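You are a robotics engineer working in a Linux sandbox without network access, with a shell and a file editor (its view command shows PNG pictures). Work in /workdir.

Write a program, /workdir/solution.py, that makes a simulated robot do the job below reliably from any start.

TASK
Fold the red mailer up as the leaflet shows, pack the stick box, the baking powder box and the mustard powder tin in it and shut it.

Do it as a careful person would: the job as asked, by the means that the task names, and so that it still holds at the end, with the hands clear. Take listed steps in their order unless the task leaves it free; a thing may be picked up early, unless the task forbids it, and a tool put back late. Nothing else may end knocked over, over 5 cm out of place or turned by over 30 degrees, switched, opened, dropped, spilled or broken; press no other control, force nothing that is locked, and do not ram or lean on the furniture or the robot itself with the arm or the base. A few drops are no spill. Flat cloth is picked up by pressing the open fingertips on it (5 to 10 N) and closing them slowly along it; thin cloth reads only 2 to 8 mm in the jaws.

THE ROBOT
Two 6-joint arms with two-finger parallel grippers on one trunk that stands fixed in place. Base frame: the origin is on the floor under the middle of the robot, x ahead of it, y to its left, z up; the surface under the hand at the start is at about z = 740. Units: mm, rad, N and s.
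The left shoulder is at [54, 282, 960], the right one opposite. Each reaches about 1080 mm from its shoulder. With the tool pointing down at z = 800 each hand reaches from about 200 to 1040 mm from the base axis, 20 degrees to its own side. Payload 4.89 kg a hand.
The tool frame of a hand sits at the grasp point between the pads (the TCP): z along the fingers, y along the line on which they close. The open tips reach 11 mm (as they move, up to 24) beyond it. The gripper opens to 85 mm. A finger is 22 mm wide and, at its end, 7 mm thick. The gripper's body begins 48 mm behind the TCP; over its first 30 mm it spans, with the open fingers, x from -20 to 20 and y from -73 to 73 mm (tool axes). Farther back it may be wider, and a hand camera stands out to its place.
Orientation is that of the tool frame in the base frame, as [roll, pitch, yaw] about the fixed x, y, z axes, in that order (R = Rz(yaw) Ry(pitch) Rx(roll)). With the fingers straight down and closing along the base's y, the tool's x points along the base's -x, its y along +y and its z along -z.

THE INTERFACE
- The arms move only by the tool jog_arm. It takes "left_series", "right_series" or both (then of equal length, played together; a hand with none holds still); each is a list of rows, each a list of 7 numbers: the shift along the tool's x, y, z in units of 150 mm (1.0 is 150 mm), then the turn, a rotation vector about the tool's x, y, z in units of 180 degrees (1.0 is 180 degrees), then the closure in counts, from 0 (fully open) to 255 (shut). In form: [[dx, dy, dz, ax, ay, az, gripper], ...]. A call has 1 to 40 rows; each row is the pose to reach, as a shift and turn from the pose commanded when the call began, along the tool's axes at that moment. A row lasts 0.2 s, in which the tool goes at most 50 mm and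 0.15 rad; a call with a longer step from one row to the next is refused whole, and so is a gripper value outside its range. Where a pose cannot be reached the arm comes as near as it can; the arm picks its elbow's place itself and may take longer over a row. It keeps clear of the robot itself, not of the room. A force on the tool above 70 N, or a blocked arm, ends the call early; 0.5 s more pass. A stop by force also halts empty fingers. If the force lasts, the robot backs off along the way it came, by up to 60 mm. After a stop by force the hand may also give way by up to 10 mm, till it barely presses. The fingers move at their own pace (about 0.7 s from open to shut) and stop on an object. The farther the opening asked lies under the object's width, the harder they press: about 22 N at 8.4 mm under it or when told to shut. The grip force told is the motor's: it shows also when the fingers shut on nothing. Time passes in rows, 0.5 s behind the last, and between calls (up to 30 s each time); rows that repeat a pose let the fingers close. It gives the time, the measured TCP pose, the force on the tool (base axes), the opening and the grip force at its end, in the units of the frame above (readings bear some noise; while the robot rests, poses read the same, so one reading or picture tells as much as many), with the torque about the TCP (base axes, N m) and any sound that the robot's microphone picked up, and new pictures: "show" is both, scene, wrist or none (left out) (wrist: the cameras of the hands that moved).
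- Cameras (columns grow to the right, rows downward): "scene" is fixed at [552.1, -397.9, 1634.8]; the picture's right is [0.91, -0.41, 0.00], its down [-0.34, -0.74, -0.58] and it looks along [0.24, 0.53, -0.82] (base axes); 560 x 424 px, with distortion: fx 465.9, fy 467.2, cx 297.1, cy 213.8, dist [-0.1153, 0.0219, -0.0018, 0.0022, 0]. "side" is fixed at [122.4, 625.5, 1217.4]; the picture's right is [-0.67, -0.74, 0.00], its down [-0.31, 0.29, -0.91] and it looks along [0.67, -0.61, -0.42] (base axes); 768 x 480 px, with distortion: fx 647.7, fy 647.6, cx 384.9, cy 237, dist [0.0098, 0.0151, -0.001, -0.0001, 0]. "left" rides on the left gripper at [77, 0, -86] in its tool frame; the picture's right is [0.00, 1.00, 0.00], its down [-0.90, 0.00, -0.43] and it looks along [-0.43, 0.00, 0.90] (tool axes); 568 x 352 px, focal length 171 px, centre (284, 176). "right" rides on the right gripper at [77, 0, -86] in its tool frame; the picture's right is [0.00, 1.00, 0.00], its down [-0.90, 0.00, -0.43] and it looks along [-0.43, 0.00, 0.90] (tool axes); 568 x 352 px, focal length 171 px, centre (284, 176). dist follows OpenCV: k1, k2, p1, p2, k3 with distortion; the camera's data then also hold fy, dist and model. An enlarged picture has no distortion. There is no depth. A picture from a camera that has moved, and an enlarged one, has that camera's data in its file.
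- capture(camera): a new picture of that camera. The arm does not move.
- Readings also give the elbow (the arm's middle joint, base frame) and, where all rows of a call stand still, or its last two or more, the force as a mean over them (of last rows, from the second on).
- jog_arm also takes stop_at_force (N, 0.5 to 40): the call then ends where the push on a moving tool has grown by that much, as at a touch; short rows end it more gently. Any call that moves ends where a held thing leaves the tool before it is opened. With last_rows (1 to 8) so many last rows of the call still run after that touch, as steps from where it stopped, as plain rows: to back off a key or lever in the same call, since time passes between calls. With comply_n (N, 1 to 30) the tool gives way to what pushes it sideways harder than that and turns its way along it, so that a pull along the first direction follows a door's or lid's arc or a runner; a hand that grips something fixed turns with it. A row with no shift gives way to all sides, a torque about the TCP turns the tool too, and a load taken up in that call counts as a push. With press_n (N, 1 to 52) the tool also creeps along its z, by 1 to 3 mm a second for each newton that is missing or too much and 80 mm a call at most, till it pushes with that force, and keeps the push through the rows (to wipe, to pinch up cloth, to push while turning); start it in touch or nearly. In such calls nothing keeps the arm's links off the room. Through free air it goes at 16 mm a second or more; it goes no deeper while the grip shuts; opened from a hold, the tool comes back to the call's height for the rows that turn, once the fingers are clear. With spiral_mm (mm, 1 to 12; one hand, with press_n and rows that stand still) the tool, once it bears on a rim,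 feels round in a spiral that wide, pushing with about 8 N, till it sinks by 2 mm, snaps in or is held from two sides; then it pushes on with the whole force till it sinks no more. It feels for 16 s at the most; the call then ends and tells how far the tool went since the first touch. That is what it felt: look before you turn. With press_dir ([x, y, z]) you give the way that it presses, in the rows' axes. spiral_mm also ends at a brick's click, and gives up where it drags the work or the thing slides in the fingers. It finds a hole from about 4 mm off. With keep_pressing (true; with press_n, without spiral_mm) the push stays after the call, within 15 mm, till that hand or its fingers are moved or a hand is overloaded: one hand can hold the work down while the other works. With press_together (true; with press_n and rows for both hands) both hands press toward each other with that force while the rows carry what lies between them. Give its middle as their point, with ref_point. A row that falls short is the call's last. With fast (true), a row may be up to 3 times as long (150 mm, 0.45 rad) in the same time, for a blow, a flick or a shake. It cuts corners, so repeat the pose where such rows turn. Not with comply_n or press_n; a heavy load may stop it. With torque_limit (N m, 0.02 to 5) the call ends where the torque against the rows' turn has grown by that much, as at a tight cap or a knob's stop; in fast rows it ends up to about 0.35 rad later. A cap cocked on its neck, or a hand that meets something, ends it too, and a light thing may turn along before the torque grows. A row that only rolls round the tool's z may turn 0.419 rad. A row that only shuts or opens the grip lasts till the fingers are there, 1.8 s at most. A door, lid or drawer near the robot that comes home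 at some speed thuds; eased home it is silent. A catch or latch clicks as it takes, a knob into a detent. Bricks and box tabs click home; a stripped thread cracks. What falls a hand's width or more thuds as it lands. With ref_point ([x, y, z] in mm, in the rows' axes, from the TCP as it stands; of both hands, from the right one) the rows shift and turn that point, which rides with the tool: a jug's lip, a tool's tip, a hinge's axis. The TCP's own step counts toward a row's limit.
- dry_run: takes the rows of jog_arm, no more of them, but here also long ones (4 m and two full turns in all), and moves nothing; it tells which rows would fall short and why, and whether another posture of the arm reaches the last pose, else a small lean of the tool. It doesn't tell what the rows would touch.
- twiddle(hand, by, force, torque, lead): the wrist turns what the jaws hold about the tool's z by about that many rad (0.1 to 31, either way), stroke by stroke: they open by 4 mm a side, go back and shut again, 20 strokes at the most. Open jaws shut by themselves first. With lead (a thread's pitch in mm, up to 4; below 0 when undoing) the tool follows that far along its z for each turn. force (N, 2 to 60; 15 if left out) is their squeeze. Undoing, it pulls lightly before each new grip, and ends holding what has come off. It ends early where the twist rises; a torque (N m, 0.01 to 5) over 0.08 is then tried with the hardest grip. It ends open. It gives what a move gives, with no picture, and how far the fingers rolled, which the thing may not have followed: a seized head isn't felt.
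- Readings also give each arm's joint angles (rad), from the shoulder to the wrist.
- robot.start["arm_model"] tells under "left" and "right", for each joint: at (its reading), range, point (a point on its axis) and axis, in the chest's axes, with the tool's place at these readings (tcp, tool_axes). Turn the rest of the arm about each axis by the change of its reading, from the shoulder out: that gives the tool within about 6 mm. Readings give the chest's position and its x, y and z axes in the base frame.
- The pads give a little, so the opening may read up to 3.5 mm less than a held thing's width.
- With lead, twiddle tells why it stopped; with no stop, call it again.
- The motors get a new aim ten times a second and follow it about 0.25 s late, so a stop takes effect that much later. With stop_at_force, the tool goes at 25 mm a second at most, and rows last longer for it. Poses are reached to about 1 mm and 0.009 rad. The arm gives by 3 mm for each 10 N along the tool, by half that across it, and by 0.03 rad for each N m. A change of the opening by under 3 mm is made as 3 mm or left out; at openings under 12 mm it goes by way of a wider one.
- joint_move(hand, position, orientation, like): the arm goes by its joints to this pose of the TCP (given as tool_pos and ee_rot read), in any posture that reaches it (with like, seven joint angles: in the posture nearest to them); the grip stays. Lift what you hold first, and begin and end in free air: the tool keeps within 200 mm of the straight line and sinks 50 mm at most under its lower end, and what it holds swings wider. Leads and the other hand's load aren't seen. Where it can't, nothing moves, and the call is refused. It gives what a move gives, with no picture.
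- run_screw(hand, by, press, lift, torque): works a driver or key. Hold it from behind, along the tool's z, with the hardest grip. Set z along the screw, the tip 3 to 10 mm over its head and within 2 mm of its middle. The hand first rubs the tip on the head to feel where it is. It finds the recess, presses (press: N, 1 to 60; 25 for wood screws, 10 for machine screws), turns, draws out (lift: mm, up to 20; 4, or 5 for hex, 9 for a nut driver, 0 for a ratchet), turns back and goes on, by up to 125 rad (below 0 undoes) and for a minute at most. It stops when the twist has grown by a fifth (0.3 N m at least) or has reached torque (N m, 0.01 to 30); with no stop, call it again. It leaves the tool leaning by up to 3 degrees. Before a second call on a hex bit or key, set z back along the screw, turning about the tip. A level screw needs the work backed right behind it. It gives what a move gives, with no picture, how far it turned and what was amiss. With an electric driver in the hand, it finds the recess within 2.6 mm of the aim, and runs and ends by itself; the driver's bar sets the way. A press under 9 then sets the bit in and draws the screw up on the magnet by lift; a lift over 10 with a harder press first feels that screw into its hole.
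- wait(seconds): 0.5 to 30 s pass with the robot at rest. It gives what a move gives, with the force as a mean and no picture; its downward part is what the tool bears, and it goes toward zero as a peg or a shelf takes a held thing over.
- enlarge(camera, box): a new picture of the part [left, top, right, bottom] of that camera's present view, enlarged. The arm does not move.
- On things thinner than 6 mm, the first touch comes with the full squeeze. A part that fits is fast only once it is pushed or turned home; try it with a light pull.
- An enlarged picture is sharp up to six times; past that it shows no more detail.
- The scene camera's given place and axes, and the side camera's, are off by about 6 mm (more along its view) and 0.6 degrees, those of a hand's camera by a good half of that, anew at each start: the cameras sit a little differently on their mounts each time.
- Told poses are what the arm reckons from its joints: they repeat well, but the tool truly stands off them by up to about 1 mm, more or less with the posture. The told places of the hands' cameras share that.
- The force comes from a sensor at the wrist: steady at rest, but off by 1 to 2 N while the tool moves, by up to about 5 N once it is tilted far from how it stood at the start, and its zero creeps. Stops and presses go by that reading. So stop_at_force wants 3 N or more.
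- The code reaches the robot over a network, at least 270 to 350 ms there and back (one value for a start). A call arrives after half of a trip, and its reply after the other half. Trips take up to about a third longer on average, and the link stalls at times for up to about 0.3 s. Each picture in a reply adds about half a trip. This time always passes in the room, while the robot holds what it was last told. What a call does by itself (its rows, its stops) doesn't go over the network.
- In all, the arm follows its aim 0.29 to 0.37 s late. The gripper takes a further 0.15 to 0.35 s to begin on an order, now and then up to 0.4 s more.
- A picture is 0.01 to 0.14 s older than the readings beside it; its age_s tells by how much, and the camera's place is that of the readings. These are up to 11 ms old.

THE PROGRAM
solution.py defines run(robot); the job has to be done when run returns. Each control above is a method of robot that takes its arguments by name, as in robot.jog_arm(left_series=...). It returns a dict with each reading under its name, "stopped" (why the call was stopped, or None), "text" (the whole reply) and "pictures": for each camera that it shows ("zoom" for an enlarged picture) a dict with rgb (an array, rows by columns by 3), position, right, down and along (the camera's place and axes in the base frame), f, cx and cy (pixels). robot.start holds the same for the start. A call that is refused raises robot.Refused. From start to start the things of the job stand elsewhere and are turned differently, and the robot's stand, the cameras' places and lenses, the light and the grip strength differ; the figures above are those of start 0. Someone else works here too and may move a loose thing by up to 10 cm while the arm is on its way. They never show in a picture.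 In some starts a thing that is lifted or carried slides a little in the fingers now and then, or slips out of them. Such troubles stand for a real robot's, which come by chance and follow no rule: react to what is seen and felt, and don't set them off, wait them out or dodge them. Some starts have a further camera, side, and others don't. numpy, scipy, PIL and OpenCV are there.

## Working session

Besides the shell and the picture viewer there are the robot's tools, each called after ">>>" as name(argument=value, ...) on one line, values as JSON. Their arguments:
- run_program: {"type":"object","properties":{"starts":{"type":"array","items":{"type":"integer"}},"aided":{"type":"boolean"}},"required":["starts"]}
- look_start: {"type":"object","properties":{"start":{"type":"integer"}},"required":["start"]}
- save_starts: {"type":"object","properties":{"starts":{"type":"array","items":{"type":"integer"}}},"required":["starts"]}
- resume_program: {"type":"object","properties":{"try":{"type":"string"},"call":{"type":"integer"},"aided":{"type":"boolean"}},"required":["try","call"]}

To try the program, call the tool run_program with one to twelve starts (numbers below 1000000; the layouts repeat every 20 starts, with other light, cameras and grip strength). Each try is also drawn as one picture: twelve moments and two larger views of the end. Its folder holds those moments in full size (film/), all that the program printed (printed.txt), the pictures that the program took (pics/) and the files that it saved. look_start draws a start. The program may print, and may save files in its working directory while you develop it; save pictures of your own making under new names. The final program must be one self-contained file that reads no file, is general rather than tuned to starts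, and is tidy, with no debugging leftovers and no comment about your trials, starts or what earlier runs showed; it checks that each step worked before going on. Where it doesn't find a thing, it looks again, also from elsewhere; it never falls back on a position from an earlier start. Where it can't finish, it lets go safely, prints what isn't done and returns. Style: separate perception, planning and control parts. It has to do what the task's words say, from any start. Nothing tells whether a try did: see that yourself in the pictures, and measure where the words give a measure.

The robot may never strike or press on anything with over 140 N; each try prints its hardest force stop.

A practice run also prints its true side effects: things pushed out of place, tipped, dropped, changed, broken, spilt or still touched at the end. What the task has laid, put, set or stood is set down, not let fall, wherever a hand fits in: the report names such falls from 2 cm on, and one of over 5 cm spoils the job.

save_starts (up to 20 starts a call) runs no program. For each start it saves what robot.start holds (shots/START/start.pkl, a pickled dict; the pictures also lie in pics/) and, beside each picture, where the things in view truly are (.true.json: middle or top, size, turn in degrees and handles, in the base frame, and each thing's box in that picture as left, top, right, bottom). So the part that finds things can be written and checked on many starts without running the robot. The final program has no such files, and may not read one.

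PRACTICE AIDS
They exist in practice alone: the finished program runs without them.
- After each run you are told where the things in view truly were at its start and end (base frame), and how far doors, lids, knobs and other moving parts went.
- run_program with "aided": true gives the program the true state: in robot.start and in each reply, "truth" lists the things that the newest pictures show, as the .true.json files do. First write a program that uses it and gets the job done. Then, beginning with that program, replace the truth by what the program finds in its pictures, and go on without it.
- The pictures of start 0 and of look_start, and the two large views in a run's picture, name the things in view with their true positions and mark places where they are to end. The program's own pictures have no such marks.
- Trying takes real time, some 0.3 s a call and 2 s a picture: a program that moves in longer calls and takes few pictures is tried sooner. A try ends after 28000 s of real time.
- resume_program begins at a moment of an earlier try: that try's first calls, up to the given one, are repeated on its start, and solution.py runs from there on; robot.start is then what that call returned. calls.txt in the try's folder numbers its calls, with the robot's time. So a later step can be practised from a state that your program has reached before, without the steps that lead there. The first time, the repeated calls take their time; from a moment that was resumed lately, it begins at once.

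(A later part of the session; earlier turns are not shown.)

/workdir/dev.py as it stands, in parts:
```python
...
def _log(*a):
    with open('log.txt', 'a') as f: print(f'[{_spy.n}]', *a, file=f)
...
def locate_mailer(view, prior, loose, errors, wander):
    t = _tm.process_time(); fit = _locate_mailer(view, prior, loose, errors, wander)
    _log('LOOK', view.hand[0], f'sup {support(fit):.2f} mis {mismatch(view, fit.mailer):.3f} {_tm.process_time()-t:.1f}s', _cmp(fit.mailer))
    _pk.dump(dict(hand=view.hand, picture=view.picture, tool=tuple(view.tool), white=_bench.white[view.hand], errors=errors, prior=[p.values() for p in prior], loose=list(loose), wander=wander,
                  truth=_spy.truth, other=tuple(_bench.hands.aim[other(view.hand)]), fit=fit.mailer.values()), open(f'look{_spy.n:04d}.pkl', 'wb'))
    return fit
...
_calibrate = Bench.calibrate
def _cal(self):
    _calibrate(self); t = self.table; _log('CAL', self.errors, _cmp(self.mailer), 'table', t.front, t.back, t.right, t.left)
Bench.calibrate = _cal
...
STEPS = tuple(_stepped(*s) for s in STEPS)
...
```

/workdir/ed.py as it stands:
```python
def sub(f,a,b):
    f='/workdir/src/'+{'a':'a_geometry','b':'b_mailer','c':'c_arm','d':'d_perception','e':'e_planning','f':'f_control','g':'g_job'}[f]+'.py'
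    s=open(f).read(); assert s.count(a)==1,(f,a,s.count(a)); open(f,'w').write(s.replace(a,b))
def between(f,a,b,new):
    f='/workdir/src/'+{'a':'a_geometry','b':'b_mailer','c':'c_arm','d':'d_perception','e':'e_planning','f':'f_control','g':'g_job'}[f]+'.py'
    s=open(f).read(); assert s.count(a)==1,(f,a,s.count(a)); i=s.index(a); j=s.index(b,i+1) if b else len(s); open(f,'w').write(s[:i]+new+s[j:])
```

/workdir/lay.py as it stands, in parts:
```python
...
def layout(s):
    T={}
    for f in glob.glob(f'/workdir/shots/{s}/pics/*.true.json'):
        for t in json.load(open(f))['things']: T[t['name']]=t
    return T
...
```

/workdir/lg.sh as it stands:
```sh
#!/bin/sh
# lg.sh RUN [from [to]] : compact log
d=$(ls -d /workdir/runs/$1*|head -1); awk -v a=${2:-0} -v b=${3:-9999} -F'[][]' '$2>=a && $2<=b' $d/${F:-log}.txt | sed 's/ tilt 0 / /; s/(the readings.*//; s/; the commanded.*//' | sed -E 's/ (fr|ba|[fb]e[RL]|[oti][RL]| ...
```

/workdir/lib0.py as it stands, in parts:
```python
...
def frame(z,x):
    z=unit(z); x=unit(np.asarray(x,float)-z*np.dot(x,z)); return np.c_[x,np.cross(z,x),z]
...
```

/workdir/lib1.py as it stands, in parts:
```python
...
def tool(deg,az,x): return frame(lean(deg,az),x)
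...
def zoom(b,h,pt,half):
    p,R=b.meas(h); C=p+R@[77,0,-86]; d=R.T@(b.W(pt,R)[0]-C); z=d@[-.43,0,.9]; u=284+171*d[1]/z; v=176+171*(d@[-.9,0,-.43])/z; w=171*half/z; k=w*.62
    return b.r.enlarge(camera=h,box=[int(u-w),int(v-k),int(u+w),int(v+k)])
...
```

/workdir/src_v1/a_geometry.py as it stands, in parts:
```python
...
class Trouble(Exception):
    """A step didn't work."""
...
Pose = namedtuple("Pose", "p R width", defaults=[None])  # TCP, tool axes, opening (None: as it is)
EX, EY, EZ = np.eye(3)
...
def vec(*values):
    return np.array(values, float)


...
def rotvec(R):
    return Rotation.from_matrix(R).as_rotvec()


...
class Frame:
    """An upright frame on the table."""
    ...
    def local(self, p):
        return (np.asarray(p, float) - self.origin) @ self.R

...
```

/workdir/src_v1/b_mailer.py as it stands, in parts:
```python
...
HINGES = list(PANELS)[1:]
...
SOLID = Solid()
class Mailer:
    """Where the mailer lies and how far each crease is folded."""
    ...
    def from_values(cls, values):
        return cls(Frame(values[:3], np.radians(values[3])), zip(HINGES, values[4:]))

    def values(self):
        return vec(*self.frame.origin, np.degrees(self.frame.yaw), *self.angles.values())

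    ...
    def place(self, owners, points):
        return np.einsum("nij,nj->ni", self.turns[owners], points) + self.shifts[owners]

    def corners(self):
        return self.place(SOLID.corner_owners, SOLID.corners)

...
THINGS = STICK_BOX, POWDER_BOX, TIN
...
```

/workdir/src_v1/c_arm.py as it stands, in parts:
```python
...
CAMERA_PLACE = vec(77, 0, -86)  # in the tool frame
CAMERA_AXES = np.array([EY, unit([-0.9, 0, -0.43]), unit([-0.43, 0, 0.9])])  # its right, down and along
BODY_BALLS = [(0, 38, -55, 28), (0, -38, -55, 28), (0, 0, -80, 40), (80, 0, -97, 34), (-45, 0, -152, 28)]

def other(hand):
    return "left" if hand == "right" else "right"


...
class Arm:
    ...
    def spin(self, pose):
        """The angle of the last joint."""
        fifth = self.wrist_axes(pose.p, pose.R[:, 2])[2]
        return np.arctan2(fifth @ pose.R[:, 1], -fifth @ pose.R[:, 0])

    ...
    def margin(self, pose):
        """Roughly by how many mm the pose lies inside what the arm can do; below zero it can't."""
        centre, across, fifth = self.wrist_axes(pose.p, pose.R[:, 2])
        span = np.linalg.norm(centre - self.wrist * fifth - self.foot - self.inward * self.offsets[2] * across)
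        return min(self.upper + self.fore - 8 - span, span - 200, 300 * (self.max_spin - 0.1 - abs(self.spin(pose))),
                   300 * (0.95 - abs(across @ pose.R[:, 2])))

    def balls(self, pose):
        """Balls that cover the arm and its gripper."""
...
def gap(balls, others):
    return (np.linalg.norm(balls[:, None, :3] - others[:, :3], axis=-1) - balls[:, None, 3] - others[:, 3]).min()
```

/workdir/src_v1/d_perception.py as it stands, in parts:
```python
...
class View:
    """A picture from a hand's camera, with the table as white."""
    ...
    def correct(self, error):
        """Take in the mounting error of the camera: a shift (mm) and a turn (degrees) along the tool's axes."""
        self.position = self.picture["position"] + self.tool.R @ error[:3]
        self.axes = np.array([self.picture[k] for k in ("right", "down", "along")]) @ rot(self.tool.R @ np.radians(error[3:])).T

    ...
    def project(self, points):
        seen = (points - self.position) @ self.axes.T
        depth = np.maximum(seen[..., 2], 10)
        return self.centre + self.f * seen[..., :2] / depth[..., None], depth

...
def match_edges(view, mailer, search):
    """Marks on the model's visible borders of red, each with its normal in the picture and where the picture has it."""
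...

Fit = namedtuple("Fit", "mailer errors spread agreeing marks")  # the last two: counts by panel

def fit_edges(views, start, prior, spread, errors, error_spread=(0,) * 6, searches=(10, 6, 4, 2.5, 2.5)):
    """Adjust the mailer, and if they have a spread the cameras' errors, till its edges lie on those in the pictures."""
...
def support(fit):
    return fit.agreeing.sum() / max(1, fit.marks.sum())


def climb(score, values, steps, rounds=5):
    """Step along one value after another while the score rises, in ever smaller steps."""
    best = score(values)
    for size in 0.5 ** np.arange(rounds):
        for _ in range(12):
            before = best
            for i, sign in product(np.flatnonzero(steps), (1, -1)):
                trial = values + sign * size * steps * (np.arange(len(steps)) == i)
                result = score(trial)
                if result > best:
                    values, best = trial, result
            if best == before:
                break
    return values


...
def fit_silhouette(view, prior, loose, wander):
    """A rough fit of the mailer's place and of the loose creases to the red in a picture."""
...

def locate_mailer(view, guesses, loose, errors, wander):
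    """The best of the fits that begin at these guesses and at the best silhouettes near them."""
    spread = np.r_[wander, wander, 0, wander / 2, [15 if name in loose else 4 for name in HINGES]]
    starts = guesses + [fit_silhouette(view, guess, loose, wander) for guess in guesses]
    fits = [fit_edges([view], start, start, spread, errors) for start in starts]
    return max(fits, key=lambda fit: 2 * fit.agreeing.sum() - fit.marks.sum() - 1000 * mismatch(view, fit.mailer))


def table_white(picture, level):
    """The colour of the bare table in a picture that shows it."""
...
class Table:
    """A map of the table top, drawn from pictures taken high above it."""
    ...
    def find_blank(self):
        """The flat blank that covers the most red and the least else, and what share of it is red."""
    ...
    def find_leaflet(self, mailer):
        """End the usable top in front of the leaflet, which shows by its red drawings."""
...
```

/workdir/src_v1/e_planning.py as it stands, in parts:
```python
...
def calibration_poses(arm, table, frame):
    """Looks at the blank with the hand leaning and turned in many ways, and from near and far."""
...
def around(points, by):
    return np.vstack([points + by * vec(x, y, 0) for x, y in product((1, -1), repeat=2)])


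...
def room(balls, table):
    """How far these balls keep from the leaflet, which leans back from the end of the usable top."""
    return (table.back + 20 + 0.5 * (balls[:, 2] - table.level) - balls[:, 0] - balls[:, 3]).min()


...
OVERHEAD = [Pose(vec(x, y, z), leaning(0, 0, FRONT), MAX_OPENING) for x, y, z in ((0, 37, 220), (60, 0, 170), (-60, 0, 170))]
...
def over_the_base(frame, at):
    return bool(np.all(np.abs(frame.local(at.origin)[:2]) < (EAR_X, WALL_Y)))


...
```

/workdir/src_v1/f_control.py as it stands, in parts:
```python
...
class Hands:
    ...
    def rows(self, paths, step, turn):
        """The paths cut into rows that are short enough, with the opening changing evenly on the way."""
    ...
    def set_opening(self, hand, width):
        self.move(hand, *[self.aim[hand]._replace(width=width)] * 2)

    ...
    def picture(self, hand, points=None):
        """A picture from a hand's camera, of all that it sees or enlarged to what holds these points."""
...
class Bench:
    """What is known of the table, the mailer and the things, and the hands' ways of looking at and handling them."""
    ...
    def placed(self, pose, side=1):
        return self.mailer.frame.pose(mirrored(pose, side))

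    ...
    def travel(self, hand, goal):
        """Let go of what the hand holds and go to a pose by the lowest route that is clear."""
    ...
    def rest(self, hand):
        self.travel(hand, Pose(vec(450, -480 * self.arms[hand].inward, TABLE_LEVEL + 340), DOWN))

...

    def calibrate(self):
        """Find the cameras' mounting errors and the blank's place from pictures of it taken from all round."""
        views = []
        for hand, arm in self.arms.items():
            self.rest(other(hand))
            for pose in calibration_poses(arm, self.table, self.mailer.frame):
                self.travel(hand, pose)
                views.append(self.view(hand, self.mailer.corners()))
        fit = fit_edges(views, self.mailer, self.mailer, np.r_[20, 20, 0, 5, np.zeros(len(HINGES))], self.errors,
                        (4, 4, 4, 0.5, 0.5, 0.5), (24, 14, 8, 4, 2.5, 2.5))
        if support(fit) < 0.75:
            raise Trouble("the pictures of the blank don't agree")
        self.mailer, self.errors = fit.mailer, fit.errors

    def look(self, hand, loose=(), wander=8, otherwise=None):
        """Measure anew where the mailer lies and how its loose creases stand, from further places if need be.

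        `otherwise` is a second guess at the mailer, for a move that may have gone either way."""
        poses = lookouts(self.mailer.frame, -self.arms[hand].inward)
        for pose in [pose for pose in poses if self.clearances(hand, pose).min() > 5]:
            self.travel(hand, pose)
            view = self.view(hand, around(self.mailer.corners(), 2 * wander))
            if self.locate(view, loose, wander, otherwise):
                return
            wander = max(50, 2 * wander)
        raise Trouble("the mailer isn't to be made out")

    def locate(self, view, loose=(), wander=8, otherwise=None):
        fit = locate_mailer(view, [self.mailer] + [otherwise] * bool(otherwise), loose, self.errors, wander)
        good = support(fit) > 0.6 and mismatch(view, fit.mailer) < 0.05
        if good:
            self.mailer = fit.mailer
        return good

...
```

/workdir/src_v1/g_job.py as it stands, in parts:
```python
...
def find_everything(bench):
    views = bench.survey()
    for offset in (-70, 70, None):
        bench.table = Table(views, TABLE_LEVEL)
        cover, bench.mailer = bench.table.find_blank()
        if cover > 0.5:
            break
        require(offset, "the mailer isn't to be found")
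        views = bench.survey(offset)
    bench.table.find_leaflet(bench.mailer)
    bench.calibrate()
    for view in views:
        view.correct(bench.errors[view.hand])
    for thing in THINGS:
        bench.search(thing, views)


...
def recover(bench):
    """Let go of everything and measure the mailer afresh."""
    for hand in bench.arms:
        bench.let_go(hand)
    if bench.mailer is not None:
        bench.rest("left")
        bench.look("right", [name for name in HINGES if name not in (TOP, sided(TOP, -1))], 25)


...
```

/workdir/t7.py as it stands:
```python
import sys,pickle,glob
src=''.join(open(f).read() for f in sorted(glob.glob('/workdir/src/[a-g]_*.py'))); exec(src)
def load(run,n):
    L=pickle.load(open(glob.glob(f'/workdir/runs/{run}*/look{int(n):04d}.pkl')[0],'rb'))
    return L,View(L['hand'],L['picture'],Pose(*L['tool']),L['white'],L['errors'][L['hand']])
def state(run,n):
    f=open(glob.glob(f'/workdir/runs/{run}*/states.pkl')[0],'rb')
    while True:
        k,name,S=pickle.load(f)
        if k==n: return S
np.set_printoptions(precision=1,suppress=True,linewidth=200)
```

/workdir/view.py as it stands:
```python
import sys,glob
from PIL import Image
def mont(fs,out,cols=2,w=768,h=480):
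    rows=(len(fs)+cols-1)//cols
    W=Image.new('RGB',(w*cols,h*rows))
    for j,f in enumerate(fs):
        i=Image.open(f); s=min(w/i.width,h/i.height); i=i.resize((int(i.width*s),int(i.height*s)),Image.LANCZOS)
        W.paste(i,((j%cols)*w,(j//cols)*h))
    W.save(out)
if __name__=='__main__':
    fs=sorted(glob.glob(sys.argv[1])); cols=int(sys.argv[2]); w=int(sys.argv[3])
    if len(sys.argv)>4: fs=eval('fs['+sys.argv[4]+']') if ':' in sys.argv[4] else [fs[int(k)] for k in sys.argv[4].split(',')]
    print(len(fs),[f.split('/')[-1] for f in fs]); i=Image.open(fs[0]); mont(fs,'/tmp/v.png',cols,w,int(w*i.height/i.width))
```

View /tmp/v.png

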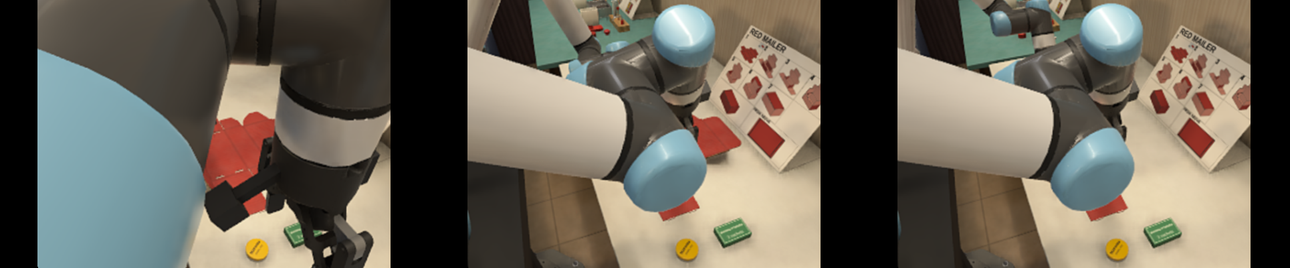

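```bash
cd /workdir && python3 - <<'E' 2>&1 | tail -32
s=open('/workdir/t8.py').read().split('hit=np.array')[0]; exec(s)
hit=np.array(hit);free=np.array(free)
def beam(B,v):
    B=B[:,15:]
    e=np.stack([np.maximum(B[...,0]-v[0],0),np.maximum(B[...,2]-v[1],0)],-1)
    return (np.linalg.norm(e,axis=-1)-B[...,3]).min(1)
def own(B):
    col=np.c_[np.linspace(arm.foot-160*EZ,arm.foot,4),np.full(4,70)]
    return np.array([gap(b[22:],np.vstack([b[:6],col])) for b in B])
def mast(B,x): return (np.hypot(B[:,15:,0]-x,B[:,15:,1])-B[:,15:,3]).min(1)
oh,of=own(hit),own(free); bh,bf=beam(hit,(170,800)),beam(free,(170,800))
print('free beam',np.percentile(bf,[0,1,2,5,10]).round(),'own',np.percentile(of,[0,1,2,5,10]).round(),'mast',np.percentile(mast(free,-100),[0,1,2,5,10]).round())
print(np.percentile(oh[oh<45],[0,10,50,90,100]),(oh<45).sum())
for B,a,o,m in zip(hit,bh,oh,mast(hit,-100)):
    if o>=45: i=15+(B[15:,0]-B[15:,3]).argmin(); print(round(a),round(o),round(m),B[i].round(),B[15+B[15:,2].argmin()].round())
E
```

```text
-3 245 77 [ 16.  32. 983.  44.] [179.  93. 798.  12.]
-8 204 148 [ 90. -29. 964.  44.] [ 235. -124.  762.   12.]
-1 253 119 [  55.   51. 1069.   44.] [173.  98. 810.  12.]
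-7 150 99 [  16. -111.  960.   44.] [175.   9. 799.  12.]
176 247 37 [ -19.  -23. 1188.   44.] [117.  96. 988.  12.]
111 227 37 [ -19.  -19. 1085.   44.] [184.  51. 922.  12.]
149 201 51 [ -16. -108. 1179.   44.] [ 74. -39. 983.  34.]
240 59 413 [ 101. -454. 1141.   46.] [ 380. -379.  959.   12.]
97 252 46 [ -16.   52. 1056.   46.] [195.  96. 926.  12.]
3 244 190 [ 132.   32. 1011.   44.] [209. -24. 768.  12.]
-4 297 278 [202. 113. 825.  44.] [444. 140. 752.  12.]
121 239 39 [ -17.   -1. 1098.   44.] [175.  83. 933.  12.]
138 215 38 [ -26.  -62. 1131.   44.] [152.  26. 950.  12.]
101 159 54 [ -13. -110. 1019.   44.] [196. -11. 910.  12.]
36 61 457 [ 208. -480.  873.   46.] [ 473. -291.  743.   12.]
57 243 42 [-14.  33. 970.  46.] [201. 116. 872.  12.]
28 227 37 [-18. -11. 922.  46.] [ 93.  66. 862.  34.]
319 115 304 [  37. -396. 1243.   46.] [ 340. -349. 1132.   12.]
140 225 38 [ -21.  -38. 1118.   44.] [149.  70. 952.  12.]
-2 156 263 [192. -97. 836.  44.] [324. 124. 788.  12.]
-20 155 179 [  99. -103.  947.   44.] [305. -32. 760.  12.]
-3 171 170 [ 102.  -72. 1046.   44.] [ 187. -177.  803.   12.]
361 200 385 [ 269. -217. 1210.   44.] [ 400. -269. 1121.   34.]
293 105 404 [ 111. -453. 1197.   46.] [ 438. -420. 1088.   12.]
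208 282 45 [ -39.  175. 1204.   42.] [ 133.  103. 1020.   12.]
287 76 322 [  56. -409. 1343.   46.] [ 173. -342. 1099.   12.]
3 113 283 [ 174. -178.  847.   44.] [ 397. -112.  743.   12.]
176 50 341 [  73. -420. 1148.   46.] [ 280. -231.  953.   12.]
72 241 41 [ -16.   13. 1068.   44.] [170. 141. 884.  12.]
135 206 52 [ -19.  -94. 1167.   44.] [123.  17. 947.  12.]
59 133 50 [ -24. -141. 1007.   44.] [164. -12. 871.  12.]
320 136 364 [  89. -432. 1265.   46.] [ 356. -255. 1120.   12.]
```

```bash
cd /workdir && cat t6.py; cat lay.py | head -30; ./lg.sh 059_start0 0 45; python3 view.py 'runs/059_start0/pics/*zoom.png' 4 320 0:16
```

```text
import glob,pickle,time,sys
exec(''.join(open(f).read() for f in sorted(glob.glob('/workdir/src/[a-e]_*.py'))))
from lay import layout
np.set_printoptions(precision=0,suppress=True,linewidth=200)
for s in range(20):
    S=pickle.load(open(f'shots/{s}/start.pkl','rb')); T=layout(s); V=[]; t=time.time()
    arms={h:Arm(m,S['chest position']) for h,m in S['arm_model'].items()}
    for h in('left','right'):
        P=S['pictures'][h]; V.append(View(h,P,Pose(np.array(S[h+'_tool_pos']),Rotation.from_euler('xyz',S[h+'_ee_rot']).as_matrix()),table_white(P,740),np.zeros(6)))
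    tab=Table(V,740); sc,m=tab.find_blank(); tab.find_leaflet(m)
    fr=lambda n:Frame([*T[n]['centre'][:2],740],np.radians(T[n]['yaw']))
    m=Mailer(fr('red mailer')); th={k:fr(k.name) for k in THINGS}; goal=working_frame(tab); span=working_span(m,goal,tab); o=f"{s} x{goal.origin[0]:.0f} {np.array(span)}"
    try:
        for k in sorted(THINGS,key=lambda k:-abs(th[k].origin[1])):
            arm=arms['left' if th[k].origin[1]>0 else 'right']; oth={a:b for a,b in th.items() if a is not k}
            if intrusion(k,th[k],span)>0:
                take,spot,put=plan_parking(arm,tab,m,oth,k,th[k],span); o+=f" {k.name[0]}{spot.origin[:2]-th[k].origin[:2]}l{np.degrees(np.arccos(-take.R[2,2])):.0f}i{intrusion(k,spot,span):.0f}"; th[k]=spot
        for p in PACKINGS:
            k=p.thing; arm=arms['left' if th[k].origin[1]>0 else 'right']; oth={a:b for a,b in th.items() if a is not k}
            if plan_packing_grip(arm,tab,Mailer(goal,WALLS_UP),oth,p,th[k]) is None: o+=' NOGRIP'+k.name[0]
        flap,side,hand,cam,R=plan_prying(arms,tab,m.frame,[(FRONT_FLAP,1),(FRONT_FLAP,-1),(WING_FLAP,1),(WING_FLAP,-1)]); o+=f" | {flap.name} {side} {hand} {cam}"
        for i in range(4):
            hand,cam,frames=plan_drag(arms,tab,m,goal,flap,side); m=Mailer(frames[-1]); e=np.linalg.norm(m.frame.origin-goal.origin)+abs(np.degrees(wrap(m.frame.yaw-goal.yaw)))
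            o+=f" | {hand} {cam} n{len(frames)} e{e:.0f}"
            if e<15: break
    except Trouble as e: o+=' TROUBLE '+str(e)
    print(o,f'{time.time()-t:.1f}s')
import json,glob,numpy as np
def layout(s):
    T={}
    for f in glob.glob(f'/workdir/shots/{s}/pics/*.true.json'):
        for t in json.load(open(f))['things']: T[t['name']]=t
    return T
if __name__=='__main__':
  for s in range(20):
    T=layout(s); m=T['red mailer']; a=np.radians(m['yaw']); R=np.array([[np.cos(a),np.sin(a)],[-np.sin(a),np.cos(a)]])
    print(s,[int(v) for v in m['centre'][:2]],int(m['yaw']),*[f"{n[:5]}{[int(v) for v in T[n]['centre'][:2]]}{int(T[n]['yaw'])}~{[int(v) for v in R@(np.array(T[n]['centre'][:2])-m['centre'][:2])]}".replace(' ','') for n in ('stick box','baking powder box','mustard powder tin') if n in T],'leaf',T.get('mailer leaflet',{}).get('centre','')[:2],len(glob.glob(f'shots/{s}/pics/*.png')))
[0] ===== find the mailer and the things
[36] > recover
[39] LOOK r sup 0.82 mis 0.000 0.9s at [699.3 48.3 -81. ] err [5.3 2.3 -0. ] 
[39] ===== find the mailer and the things
16 ['002_zoom.png', '003_zoom.png', '006_zoom.png', '007_zoom.png', '011_zoom.png', '014_zoom.png', '017_zoom.png', '019_zoom.png', '022_zoom.png', '025_zoom.png', '027_zoom.png', '031_zoom.png', '034_zoom.png', '037_zoom.png', '039_zoom.png', '042_zoom.png']
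```

View /tmp/v.png

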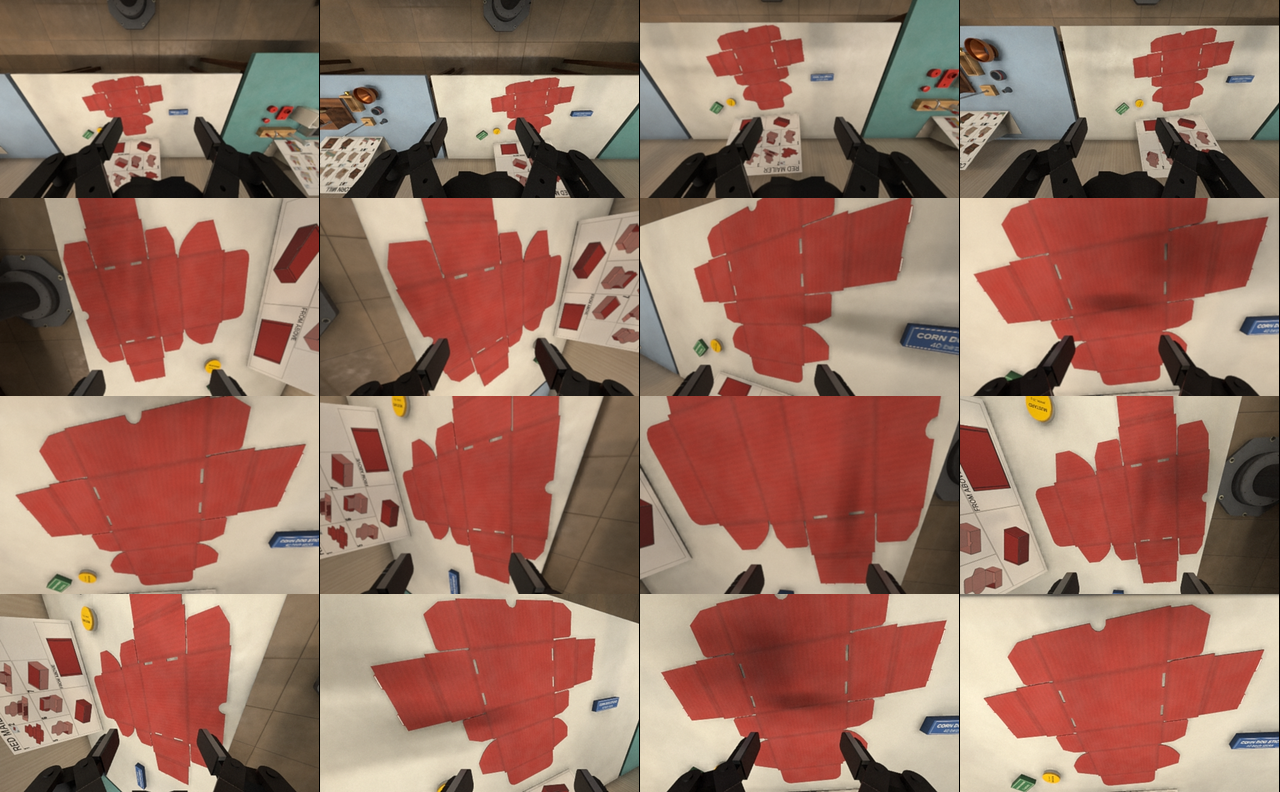

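```bash
cd /workdir && cat >> t7.py <<'E'
import json
from PIL import Image
def pic(path):
    J=json.load(open(path[:-4]+'.json')); P={k:(np.array(v) if isinstance(v,list) else v) for k,v in J.items()}; P['rgb']=np.array(Image.open(path).convert('RGB'))
    A=np.array([P[k] for k in ('right','down','along')]); R=A.T@CAMERA_AXES
    return P,Pose(P['position']-R@CAMERA_PLACE,R)
E
head -c 700 runs/059_start0/pics/011_zoom.json; echo; python3 - <<'E'
exec(open('/workdir/t7.py').read())
S=state('059_start0',35); m=Mailer.from_values(S['mailer']); print(S['mailer'][:4],S['white'],S['table'])
fs=sorted(glob.glob('runs/059_start0/pics/*zoom.png'))[4:18]; V=[]
for i,f in enumerate(fs):
    P,t=pic(f); h='left' if i<7 else 'right'; V.append(View(h,P,t,S['white'][h],np.zeros(6)))
E0={h:np.zeros(6) for h in ('left','right')}
fit=fit_edges(V,m,m,np.r_[20,20,0,5,np.zeros(len(HINGES))],E0,(4,4,4,.5,.5,.5),(24,14,8,4,2.5,2.5))
print(support(fit),fit.mailer.values()[:4],fit.errors)
for v,f in zip(V,fs):
    marks,n,found,good=match_edges(v,fit.mailer,2.5); miss=((v.project(fit.mailer.place(SOLID.mark_owners[marks],SOLID.marks[marks]))[0]-found)*n).sum(1)
    print(f[-12:],round(v.f),len(marks),good.mean().round(2),(good&(abs(miss)<1.5)).mean().round(2),np.percentile(miss[good],[10,50,90]))
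E
```

```text
{"position": [723.4, 119.0, 1113.3], "right": [0.9957, 0.0009, 0.0921], "down": [-0.0385, -0.9038, 0.4264], "along": [0.0836, -0.4282, -0.8998], "f": 250.9, "cx": 283.3, "cy": 258.3, "age_s": 0.025}
[698.  42. 740. -80.] {'left': array([221.1, 204.5, 180. ]), 'right': array([241.5, 228.5, 202.2])} {'front': np.float64(546.0), 'back': np.float64(1026.0), 'left': np.float64(710.0), 'right': np.float64(-550.0)}
0.6904761904761905 [695.6  45.5 740.  -80.4] {'left': array([-2.5, -0.3,  6.2, -0.4, -0.4, -0.2]), 'right': array([ 1.4, -2.6,  1.3,  0.2,  0.4, -0.4])}
011_zoom.png 251 404 0.42 0.39 [-1.2  0.2  1. ]
014_zoom.png 205 363 0.45 0.38 [-1.4 -0.2  1. ]
017_zoom.png 243 418 0.82 0.81 [-1.1 -0.5 -0.1]
019_zoom.png 201 406 0.73 0.73 [-0.7 -0.2  0.3]
022_zoom.png 312 429 0.8 0.8 [-0.7 -0.   1.1]
025_zoom.png 230 346 0.63 0.53 [-1.6 -0.2  1. ]
027_zoom.png 246 264 0.72 0.67 [-1.1 -0.   1.1]
031_zoom.png 257 405 0.77 0.72 [-1.2 -0.1  0.5]
034_zoom.png 196 367 0.79 0.79 [-0.7 -0.1  0.5]
037_zoom.png 255 455 0.74 0.71 [-1.2 -0.   0.6]
039_zoom.png 201 411 0.73 0.73 [-0.6 -0.1  0.4]
042_zoom.png 310 434 0.79 0.79 [-0.5 -0.   0.3]
045_zoom.png 232 366 0.78 0.78 [-0.7 -0.1  0.5]
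047_zoom.png 226 264 0.77 0.77 [-1.1 -0.4  0.5]
```

```bash
cd /workdir && cat > t9.py <<'E'
exec(open('/workdir/t7.py').read())
S=state('059_start0',35); m=Mailer.from_values(S['mailer'])
fs=sorted(glob.glob('runs/059_start0/pics/*zoom.png'))[4:18]; V=[]
for i,f in enumerate(fs):
    P,t=pic(f); h='left' if i<7 else 'right'; V.append(View(h,P,t,S['white'][h],np.zeros(6)))
E0={h:np.zeros(6) for h in ('left','right')}
for se in ((24,14,8,4,2.5,2.5),(24,14,14,8,8,8,4,4,4,2.5,2.5),(24,24,14,14,8,8,6,6,4,4,4,4,4,4,2.5,2.5)):
    fit=fit_edges(V,m,m,np.r_[20,20,0,5,np.zeros(len(HINGES))],E0,(4,4,4,.5,.5,.5),se)
    print(support(fit),fit.mailer.values()[:4],fit.errors)
ims=[]
for v in (V[0],V[1],V[5],V[7]):
    marks,n,found,good=match_edges(v,fit.mailer,2.5); im=cv2.resize(v.picture['rgb'][...,::-1],None,fx=1.2,fy=1.2)
    for p,g in zip(v.project(fit.mailer.place(SOLID.mark_owners[marks],SOLID.marks[marks]))[0],good): cv2.circle(im,tuple(int(x) for x in p*1.2),1,(0,255,0) if g else (255,0,0),-1)
    ims.append(im)
cv2.imwrite('/tmp/v.png',np.vstack([np.hstack(ims[:2]),np.hstack(ims[2:])]))
E
python3 t9.py; for s in 1 2 4; do grep CAL runs/059_start$s/log.txt | cut -c1-260; done; grep -h CAL runs/04[5-7]_start*/log.txt | cut -c1-200
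```

```text
0.6904761904761905 [695.6  45.5 740.  -80.4] {'left': array([-2.5, -0.3,  6.2, -0.4, -0.4, -0.2]), 'right': array([ 1.4, -2.6,  1.3,  0.2,  0.4, -0.4])}
0.6897262842144732 [695.6  45.5 740.  -80.4] {'left': array([-2.6, -0.4,  6.2, -0.4, -0.4, -0.2]), 'right': array([ 1.3, -2.6,  1.3,  0.2,  0.4, -0.4])}
0.6838552409525596 [695.6  45.5 740.  -80.4] {'left': array([-2.7, -0.3,  6.2, -0.4, -0.4, -0.2]), 'right': array([ 1.3, -2.6,  1.3,  0.2,  0.4, -0.4])}
[36] CAL {'left': array([ 1.6, -0.6, -9.4, -0.1,  0.4,  0.1]), 'right': array([ 2.9,  4.3, -2.4, -0.6, -0.5,  0. ])} at [507.4 129.3 -93.4] err [ 0.4  0.3 -0.4] tilt 0  table 350.0 818.0 -538.0 698.0
[36] CAL {'left': array([-1.9, -0.6, -2.1,  0. ,  0.1,  0.2]), 'right': array([-1.6,  1.5,  3.4,  0. , -0.3, -0.1])} at [571.   24.2  69.8] err [-1.   0.2 -0.2] tilt 0  table 342.0 814.0 -630.0 610.0
[36] CAL {'left': array([ 0.3, -2.4,  1.1,  0.2, -0.1,  0.5]), 'right': array([ 0.5, -2.5, -5.8,  0. , -0.3,  0.4])} at [659.4 -71.7 -61.4] err [-0.6  0.3 -0.4] tilt 0  table 498.0 946.0 -670.0 566.0
[36] CAL {'left': array([ 0.5,  0.1, -6.9,  0.1, -0.4, -0.2]), 'right': array([ 0.1, -1.1, -4.1,  0.3, -0.3,  0.2])} at [588.6 -40.9 -79.2] err [-0.4  0.1 -0.2] tilt 0  table 446.0 902.0 -618.0 606.0
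```

View /tmp/v.png

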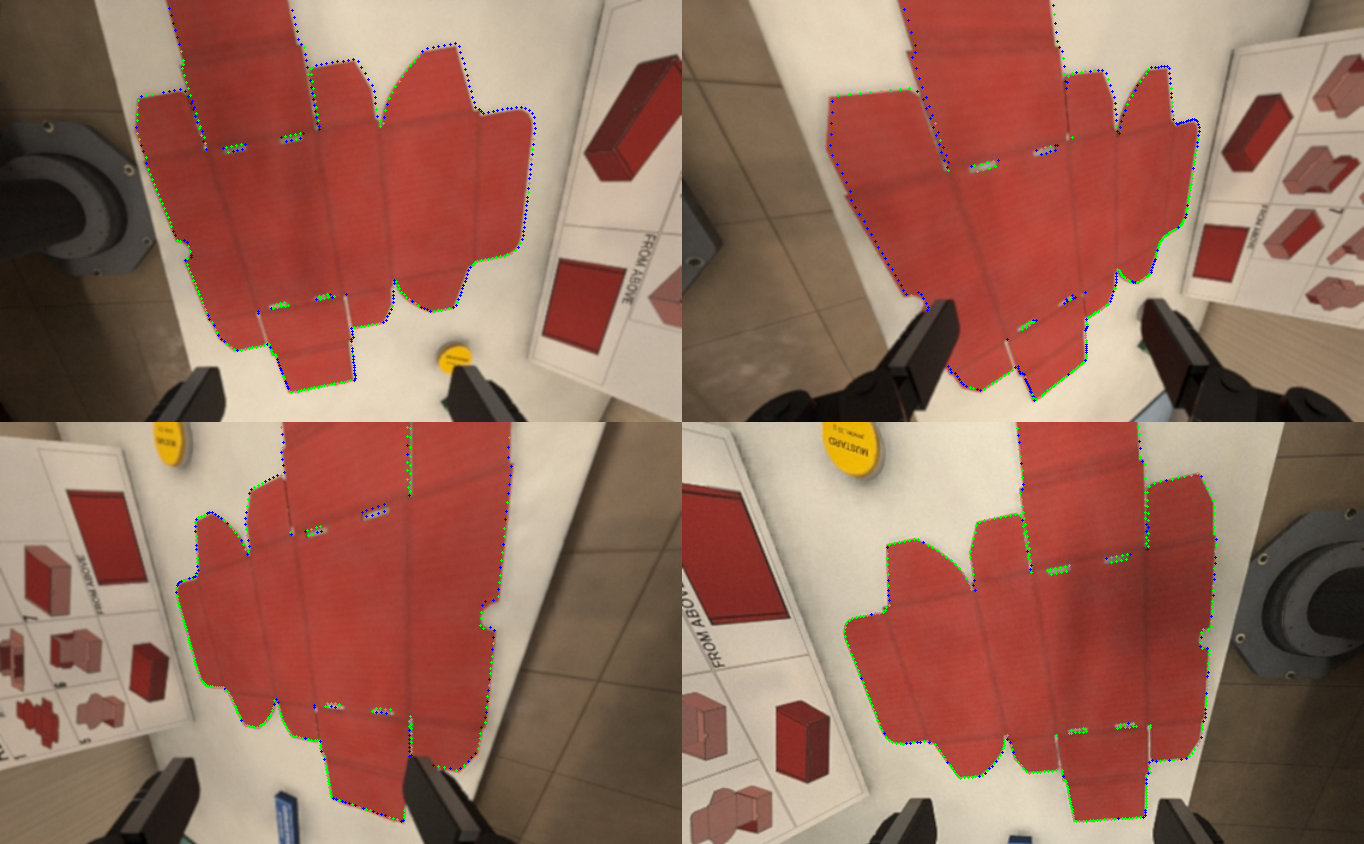

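```bash
cd /workdir && python3 - <<'E'
exec(open('/workdir/t9.py').read().split('for se in')[0])
np.set_printoptions(precision=2,suppress=True,linewidth=200)
mt=Mailer(Frame((694.2,46.2,740),np.radians(-81)))
for v,f in zip(V,fs):
    fit=fit_edges([v],mt,mt,np.r_[0,0,0,0,np.zeros(len(HINGES))],{v.hand:np.zeros(6)},(10,10,10,2,2,2),(24,14,8,4,2.5,2.5))
    print(f[-12:],v.picture['age_s'],round(support(fit),2),fit.errors[v.hand],v.tool.p.round())
for n in range(6,22):
    S=state('059_start0',n); r=S['readings']; a=S['aim']['left']; R=Rotation.from_euler('xyz',r['left_ee_rot']).as_matrix()
    print(n,np.array(r['left_tool_pos'])-a[0],np.degrees(rotvec(R@a[1].T)),r['left_joint angles'])
E
```

```text
011_zoom.png 0.025 0.83 [-0.86  1.22  4.49 -0.35 -0.47  0.23] [ 731.   42. 1027.]
014_zoom.png 0.037 0.78 [-0.68  1.59  6.26 -0.4  -0.53  0.23] [619.  81. 880.]
017_zoom.png 0.037 0.83 [-2.69  0.84  4.73 -0.29 -0.21  0.27] [770. 186. 972.]
019_zoom.png 0.03 0.76 [-1.52  1.24  5.97 -0.28 -0.39  0.26] [735.  53. 871.]
022_zoom.png 0.023 0.79 [-2.12  2.35  5.77 -0.16 -0.38  0.26] [ 608.   52. 1009.]
025_zoom.png 0.026 0.84 [-2.14  0.54  5.5  -0.33 -0.24  0.26] [615.  69. 944.]
027_zoom.png 0.042 0.79 [-2.09  0.83  6.16 -0.3  -0.36  0.38] [691. 147. 888.]
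031_zoom.png 0.035 0.87 [ 1.05 -0.5   0.23  0.06  0.41  0.15] [ 732.   62. 1025.]
034_zoom.png 0.031 0.82 [-0.16 -0.44  0.2   0.15  0.55  0.06] [621.  23. 878.]
037_zoom.png 0.038 0.83 [ 3.88 -1.63  1.34  0.23  0.34  0.14] [771. -82. 972.]
039_zoom.png 0.034 0.76 [ 2.85 -1.29  1.54  0.29  0.4   0.11] [736.  53. 870.]
042_zoom.png 0.013 0.87 [ 2.21 -0.48  0.72  0.39  0.46  0.06] [ 609.   52. 1009.]
045_zoom.png 0.036 0.85 [ 2.3  -3.55  0.66  0.21  0.17  0.03] [615.  36. 943.]
047_zoom.png 0.012 0.86 [ 1.56 -2.29  1.09  0.49  0.25  0.25] [691. -42. 888.]
6 [ 0.1 -0.4 -0.3] [0.02 0.11 0.03] [0.038, 0.501, 0.0, 0.841, 1.34, 1.571, 0.038]
7 [ 0.1 -0.1 -0.3] [0.02 0.   0.03] [0.038, 0.499, 0.0, 0.843, 1.342, 1.571, 0.038]
8 [-0.24 -0.02  0.4 ] [ 0.06 -0.1   0.03] [0.347, 0.63, 0.0, 1.052, 1.766, 1.604, -1.223]
9 [-0.24 -0.02  0.4 ] [ 0.06 -0.1   0.03] [0.347, 0.63, 0.0, 1.052, 1.766, 1.604, -1.223]
10 [ 0.03 -0.19  0.12] [-0.    0.09  0.01] [0.428, 0.49, 0.0, 1.995, 3.047, 1.81, -1.213]
11 [ 0.03 -0.19  0.12] [-0.    0.09  0.01] [0.428, 0.49, 0.0, 1.995, 3.047, 1.81, -1.213]
12 [-0.06 -0.19  0.02] [-0.06  0.09 -0.05] [-0.031, 0.592, 0.0, 1.314, 1.885, 1.045, -0.037]
13 [-0.06 -0.19  0.02] [-0.06  0.09 -0.05] [-0.031, 0.592, 0.0, 1.314, 1.885, 1.045, -0.037]
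14 [-0.06  0.29 -0.11] [-0.05 -0.06 -0.1 ] [0.323, 0.768, 0.0, 1.206, 1.976, 1.571, 0.319]
15 [-0.06  0.29 -0.11] [-0.05 -0.06 -0.1 ] [0.323, 0.768, 0.0, 1.206, 1.976, 1.571, 0.319]
16 [-0.03 -0.26 -0.11] [-0.04  0.02 -0.04] [0.469, 0.283, 0.0, 1.808, 2.567, 1.798, 0.414]
17 [-0.03 -0.26 -0.11] [-0.04  0.02 -0.04] [0.469, 0.283, 0.0, 1.808, 2.567, 1.798, 0.414]
18 [0.16 0.01 0.02] [ 0.14 -0.05 -0.01] [0.454, 0.375, 0.0, 1.944, 2.882, 1.829, 1.95]
19 [0.16 0.01 0.02] [ 0.14 -0.05 -0.01] [0.454, 0.375, 0.0, 1.944, 2.882, 1.829, 1.95]
20 [ 0.05  0.05 -0.31] [-0.06  0.08 -0.01] [0.225, 0.522, 0.0, 1.641, 2.332, 1.607, 1.794]
21 [ 0.05  0.05 -0.31] [-0.06  0.08 -0.01] [0.225, 0.522, 0.0, 1.641, 2.332, 1.607, 1.794]
```

```bash
cd /workdir && python3 - <<'E'
exec(open('/workdir/t7.py').read())
np.set_printoptions(precision=2,suppress=True,linewidth=200)
for s in (0,1,2,4):
  S=state(f'059_start{s}',35); m=Mailer.from_values(S['mailer'])
  fs=sorted(glob.glob(f'runs/059_start{s}/pics/*zoom.png'))[4:18]
  for h,ff in (('left',fs[:7]),('right',fs[7:])):
    V=[View(h,*pic(f),S['white'][h],np.zeros(6)) for f in ff]
    fit=fit_edges(V,m,m,np.r_[20,20,0,5,np.zeros(len(HINGES))],{h:np.zeros(6)},(4,4,4,.5,.5,.5),(24,14,8,4,2.5,2.5))
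    print(s,h,round(support(fit),2),fit.mailer.values()[:4],fit.errors[h])
E
```

```text
0 left 0.76 [693.72  46.06 740.   -80.78] [-1.26  0.94  5.73 -0.33 -0.43  0.07]
0 right 0.8 [696.28  46.04 740.   -80.81] [ 0.78 -1.88  1.6   0.22  0.41 -0.05]
1 left 0.83 [507.79 129.33 740.   -93.23] [ 1.5  -1.02 -9.11 -0.14  0.36 -0.05]
1 right 0.78 [506.7  128.89 740.   -93.27] [ 3.2   3.52 -2.63 -0.63 -0.44 -0.11]
2 left 0.85 [570.97  24.61 740.    69.91] [-1.99 -0.64 -2.27 -0.02  0.18  0.13]
2 right 0.81 [571.08  23.44 740.    69.62] [-1.97  1.61  3.24  0.06 -0.26  0.04]
4 left 0.84 [659.74 -71.73 740.   -61.24] [ 0.1  -2.57  1.25  0.13 -0.09  0.41]
4 right 0.81 [658.77 -72.09 740.   -61.2 ] [ 0.4  -3.9  -6.2  -0.1  -0.21  0.27]
```

```bash
cd /workdir && python3 - <<'E'
from ed import *
between('d','Fit = namedtuple','def climb','''Fit = namedtuple("Fit", "mailer error agreeing marks")  # the last two: how many marks the pictures bear out, of how many


def fit_edges(views, start, spread, error, error_spread=(0,) * 6, searches=(10, 6, 4, 2.5, 2.5)):
    """Adjust the mailer, and if it has a spread the camera's error, till its edges lie on those in one camera's pictures."""
    centre, spread = np.r_[start.values(), error], np.r_[spread, error_spread]
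    values, free = centre.copy(), np.flatnonzero(spread)

    def apply(values):
        for view in views:
            view.correct(values[-6:])
        return Mailer.from_values(values[:-6])

    def misses(values):
        mailer = apply(values)
        return np.concatenate([((view.project(mailer.place(SOLID.mark_owners[marks], SOLID.marks[marks]))[0] - found) * normal).sum(1)
                               for view, (marks, normal, found, _) in zip(views, matches)])

    for search in searches:
        mailer = apply(values)
        matches = [match_edges(view, mailer, search) for view in views]
        good, miss = np.concatenate([match[3] for match in matches]), misses(values)
        slopes = np.array([(misses(values + 0.01 * np.eye(len(values))[i]) - miss) / 0.01 for i in free]).T
        change = np.zeros(len(free))
        for _ in range(6):
            weights = 0.25 * good / (1 + ((miss + slopes @ change) / (0.35 * search)) ** 2) ** 2
            information = slopes.T @ (slopes * weights[:, None]) + np.diag(spread[free] ** -2.0)
            change = -np.linalg.solve(information, slopes.T @ (weights * miss) + (values - centre)[free] / spread[free] ** 2)
        values[free] += change
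    return Fit(apply(values), values[-6:], np.sum(good & (np.abs(miss + slopes @ change) < 1.5)), len(good))


def support(fit):
    return fit.agreeing / max(1, fit.marks)


''')
sub('d','''def locate_mailer(view, guesses, loose, errors, wander):''','''def locate_mailer(view, guesses, loose, error, wander):''')
sub('d','''fit_edges([view], start, start, spread, errors)''','''fit_edges([view], start, spread, error)''')
sub('d','''2 * fit.agreeing.sum() - fit.marks.sum() -''','''2 * fit.agreeing - fit.marks -''')
sub('f','''loose, self.errors, wander)''','''loose, self.errors[view.hand], wander)''')
between('f','    def calibrate(self):','    def look(','''    def calibrate(self, hand):
        """Find a camera's mounting error and the blank's place from pictures of it taken from all round."""
        self.rest(other(hand))
        views = []
        for pose in calibration_poses(self.arms[hand], self.table, self.mailer.frame):
            self.travel(hand, pose)
            views.append(self.view(hand, around(self.mailer.corners(), 10)))
        start = fit_silhouette(views[0], self.mailer, (), 30)
        fit = fit_edges(views, start, np.r_[20, 20, 0, 5, np.zeros(len(HINGES))], np.zeros(6),
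                        (4, 4, 4, 0.5, 0.5, 0.5), (24, 14, 8, 4, 4, 2.5, 2.5))
        if support(fit) < 0.65:
            raise Trouble("the pictures of the blank don't agree")
        self.mailer, self.errors[hand] = fit.mailer, fit.error

''')
sub('g','''    bench.calibrate()
''','''    for hand in bench.arms:
        bench.calibrate(hand)
''')
sub('c','''        span = np.linalg.norm(centre - self.wrist * fifth - self.foot - self.inward * self.offsets[2] * across)
        return min(self.upper + self.fore - 8 - span, span - 200, 300 * (self.max_spin - 0.1 - abs(self.spin(pose))),
                   300 * (0.95 - abs(across @ pose.R[:, 2])))
''','''        joint = centre - self.wrist * fifth
        span = np.linalg.norm(joint - self.foot - self.inward * self.offsets[2] * across)
        wrist = np.array([centre, joint, joint + self.inward * (self.offsets[1] - self.offsets[2]) * across])
        to_beam = np.linalg.norm(np.maximum(wrist[:, ::2] - BEAM_EDGE, 0), axis=1).min() - 55
        to_shoulder = np.linalg.norm((wrist - self.foot)[:, :2], axis=1).min() - 170
        return min(self.upper + self.fore - 8 - span, span - 200, to_beam, to_shoulder,
                   300 * (self.max_spin - 0.1 - abs(self.spin(pose))), 300 * (0.95 - abs(across @ pose.R[:, 2])))
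''')
sub('c','''BODY_BALLS =''','''BEAM_EDGE = 170, 800  # x and z of the upper front edge of the beam that the arms stand on
BODY_BALLS =''')
s=open('dev.py').read()
s=s.replace('''def _cal(self):
    _calibrate(self); t = self.table; _log('CAL', self.errors,''','''def _cal(self, hand):
    _calibrate(self, hand); t = self.table; _log('CAL', self.errors[hand],''')
open('dev.py','w').write(s)
s=open('t7.py').read().replace("L['errors'][L['hand']]","L['errors'][L['hand']] if isinstance(L['errors'],dict) else L['errors']"); open('t7.py','w').write(s)
E
python3 - <<'E'
s=open('/workdir/t8.py').read().split('hit=[]')[0]; exec(s)
bad=[];ok=[]
for ps,R,t in D:
    m=re.search(r'\(row (\d+): ([^;]*); short by ([\d.]+)',t)
    if m and 'body' in m[2] and int(m[1])>2: p=ps[int(m[1])-1]; bad.append((round(arm.margin(Pose(p,R,85))),int(p[0]),int(p[2])))
    elif not m: ok.append(arm.margin(Pose(ps[-1],R,85)))
print(sorted(b for b in bad if b[0]>0 and b[1]>250)); print(np.percentile([b[0] for b in bad],[0,10,50,90]),np.percentile(ok,[0,10,50]))
E
cat > dry.py <<'E'
"""kinematic dry run of the whole job on the true layouts: least margins per step"""
exec(open('/workdir/t7.py').read())
from lay import layout
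import collections
def dry(s,goal_x=None,wing=None):
    S=pickle.load(open(f'shots/{s}/start.pkl','rb')); T=layout(s); V=[]
    for h in('left','right'):
        P=S['pictures'][h]; V.append(View(h,P,Pose(np.array(S[h+'_tool_pos']),Rotation.from_euler('xyz',S[h+'_ee_rot']).as_matrix()),table_white(P,740),np.zeros(6)))
    tab=Table(V,740); sc,m=tab.find_blank(); tab.find_leaflet(m)
    class R: start=S; Refused=KeyError
    b=Bench(R); b.table=tab; fr=lambda n:Frame([*T[n]['centre'][:2],740],np.radians(T[n]['yaw']))
    b.mailer=Mailer(fr('red mailer')); b.things={k:fr(k.name) for k in THINGS}; H=b.hands; worst=collections.defaultdict(lambda:np.full(3,999.))
    def follow(paths,step=40,turn=.14,**o):
        fs=[f.name for f in __import__('traceback').extract_stack()]; fs=[f for f in fs if f not in('follow','move','press','work','<module>','dry','reach','set_opening')]
        fl=sys._getframe(1)
        while fl.f_code.co_name in('move','press','work','reach','set_opening','travel','fly_both','draw_back'): fl=fl.f_back
        key='/'.join(fs[-3:])+f':{fl.f_lineno}'
        for row in H.rows(paths,step,turn):
            H.aim.update(row)
            for h in row:
                B=b.arms[h].balls(row[h]); worst[key]=np.minimum(worst[key],[b.arms[h].margin(row[h]),room(B,tab),gap(B,b.arms[other(h)].balls(H.aim[other(h)]))])
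        H.clicks+=1; return False
    H.follow=follow; H.sync=lambda *a:None; H.force=lambda h:np.zeros(3)
    b.view=lambda *a:None; b.locate=lambda *a,**k:True; b.glance=lambda *a:True; b.pinch=lambda h,*a:H.set_opening(h,0); b.carries=lambda *a:True
    G=globals(); G['require']=lambda *a:None; G['hold_ears_']=hold_ears
    def li(bench,hand,thing,views=3):
        bench.rest(other(hand)); bench.travel(hand,bench.placed(OVERHEAD[0])); at=bench.things[thing]; n=getattr(b,'n',{}); b.n=n
        if not over_the_base(bench.mailer.frame,at): return None
        n[thing]=n.get(thing,0)+1; return Frame(bench.mailer.frame.local(at.origin) if n[thing]==1 else vec(45,35,3),0)
    G['look_inside']=li
    for name,f in STEPS[1:]:
        try: f(b)
        except Trouble as e: print('  TROUBLE',name,e)
    print(s,'x',round(b.mailer.frame.origin[0]),'back',tab.back)
    for k,v in worst.items():
        if v[0]<LIM[0] or v[1]<LIM[1] or v[2]<LIM[2]: print('   ',k,v.round())
    return b
LIM=(0,0,-5)
if __name__=='__main__':
    for s in (sys.argv[1:] or range(20)): dry(int(s))
E
sed -i 's/^import sys,pickle,glob/import sys,pickle,glob/' t7.py; time python3 dry.py 2 16
```

```text
Counter({"the arm would meet the robot's body": 105, 'every row is in reach': 99, 'the arm would meet the other arm': 47, "the arm can't take that pose from this posture": 7, 'joint  at its end ( is at the shoulder)': 2})
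[(4, 410, 773), (37, 480, 1138), (40, 260, 779), (87, 300, 778)]
[-163.  -143.8  -59.5   77.4] [-161.9 -109.8   66.6]
  TROUBLE fold the side walls the fingers find no hold on the ears
2 x 518 back 818.0
  TROUBLE fold the side walls the fingers find no hold on the ears
16 x 502 back 802.0
real	0m15.309s
user	0m15.327s
sys	0m0.074s
```

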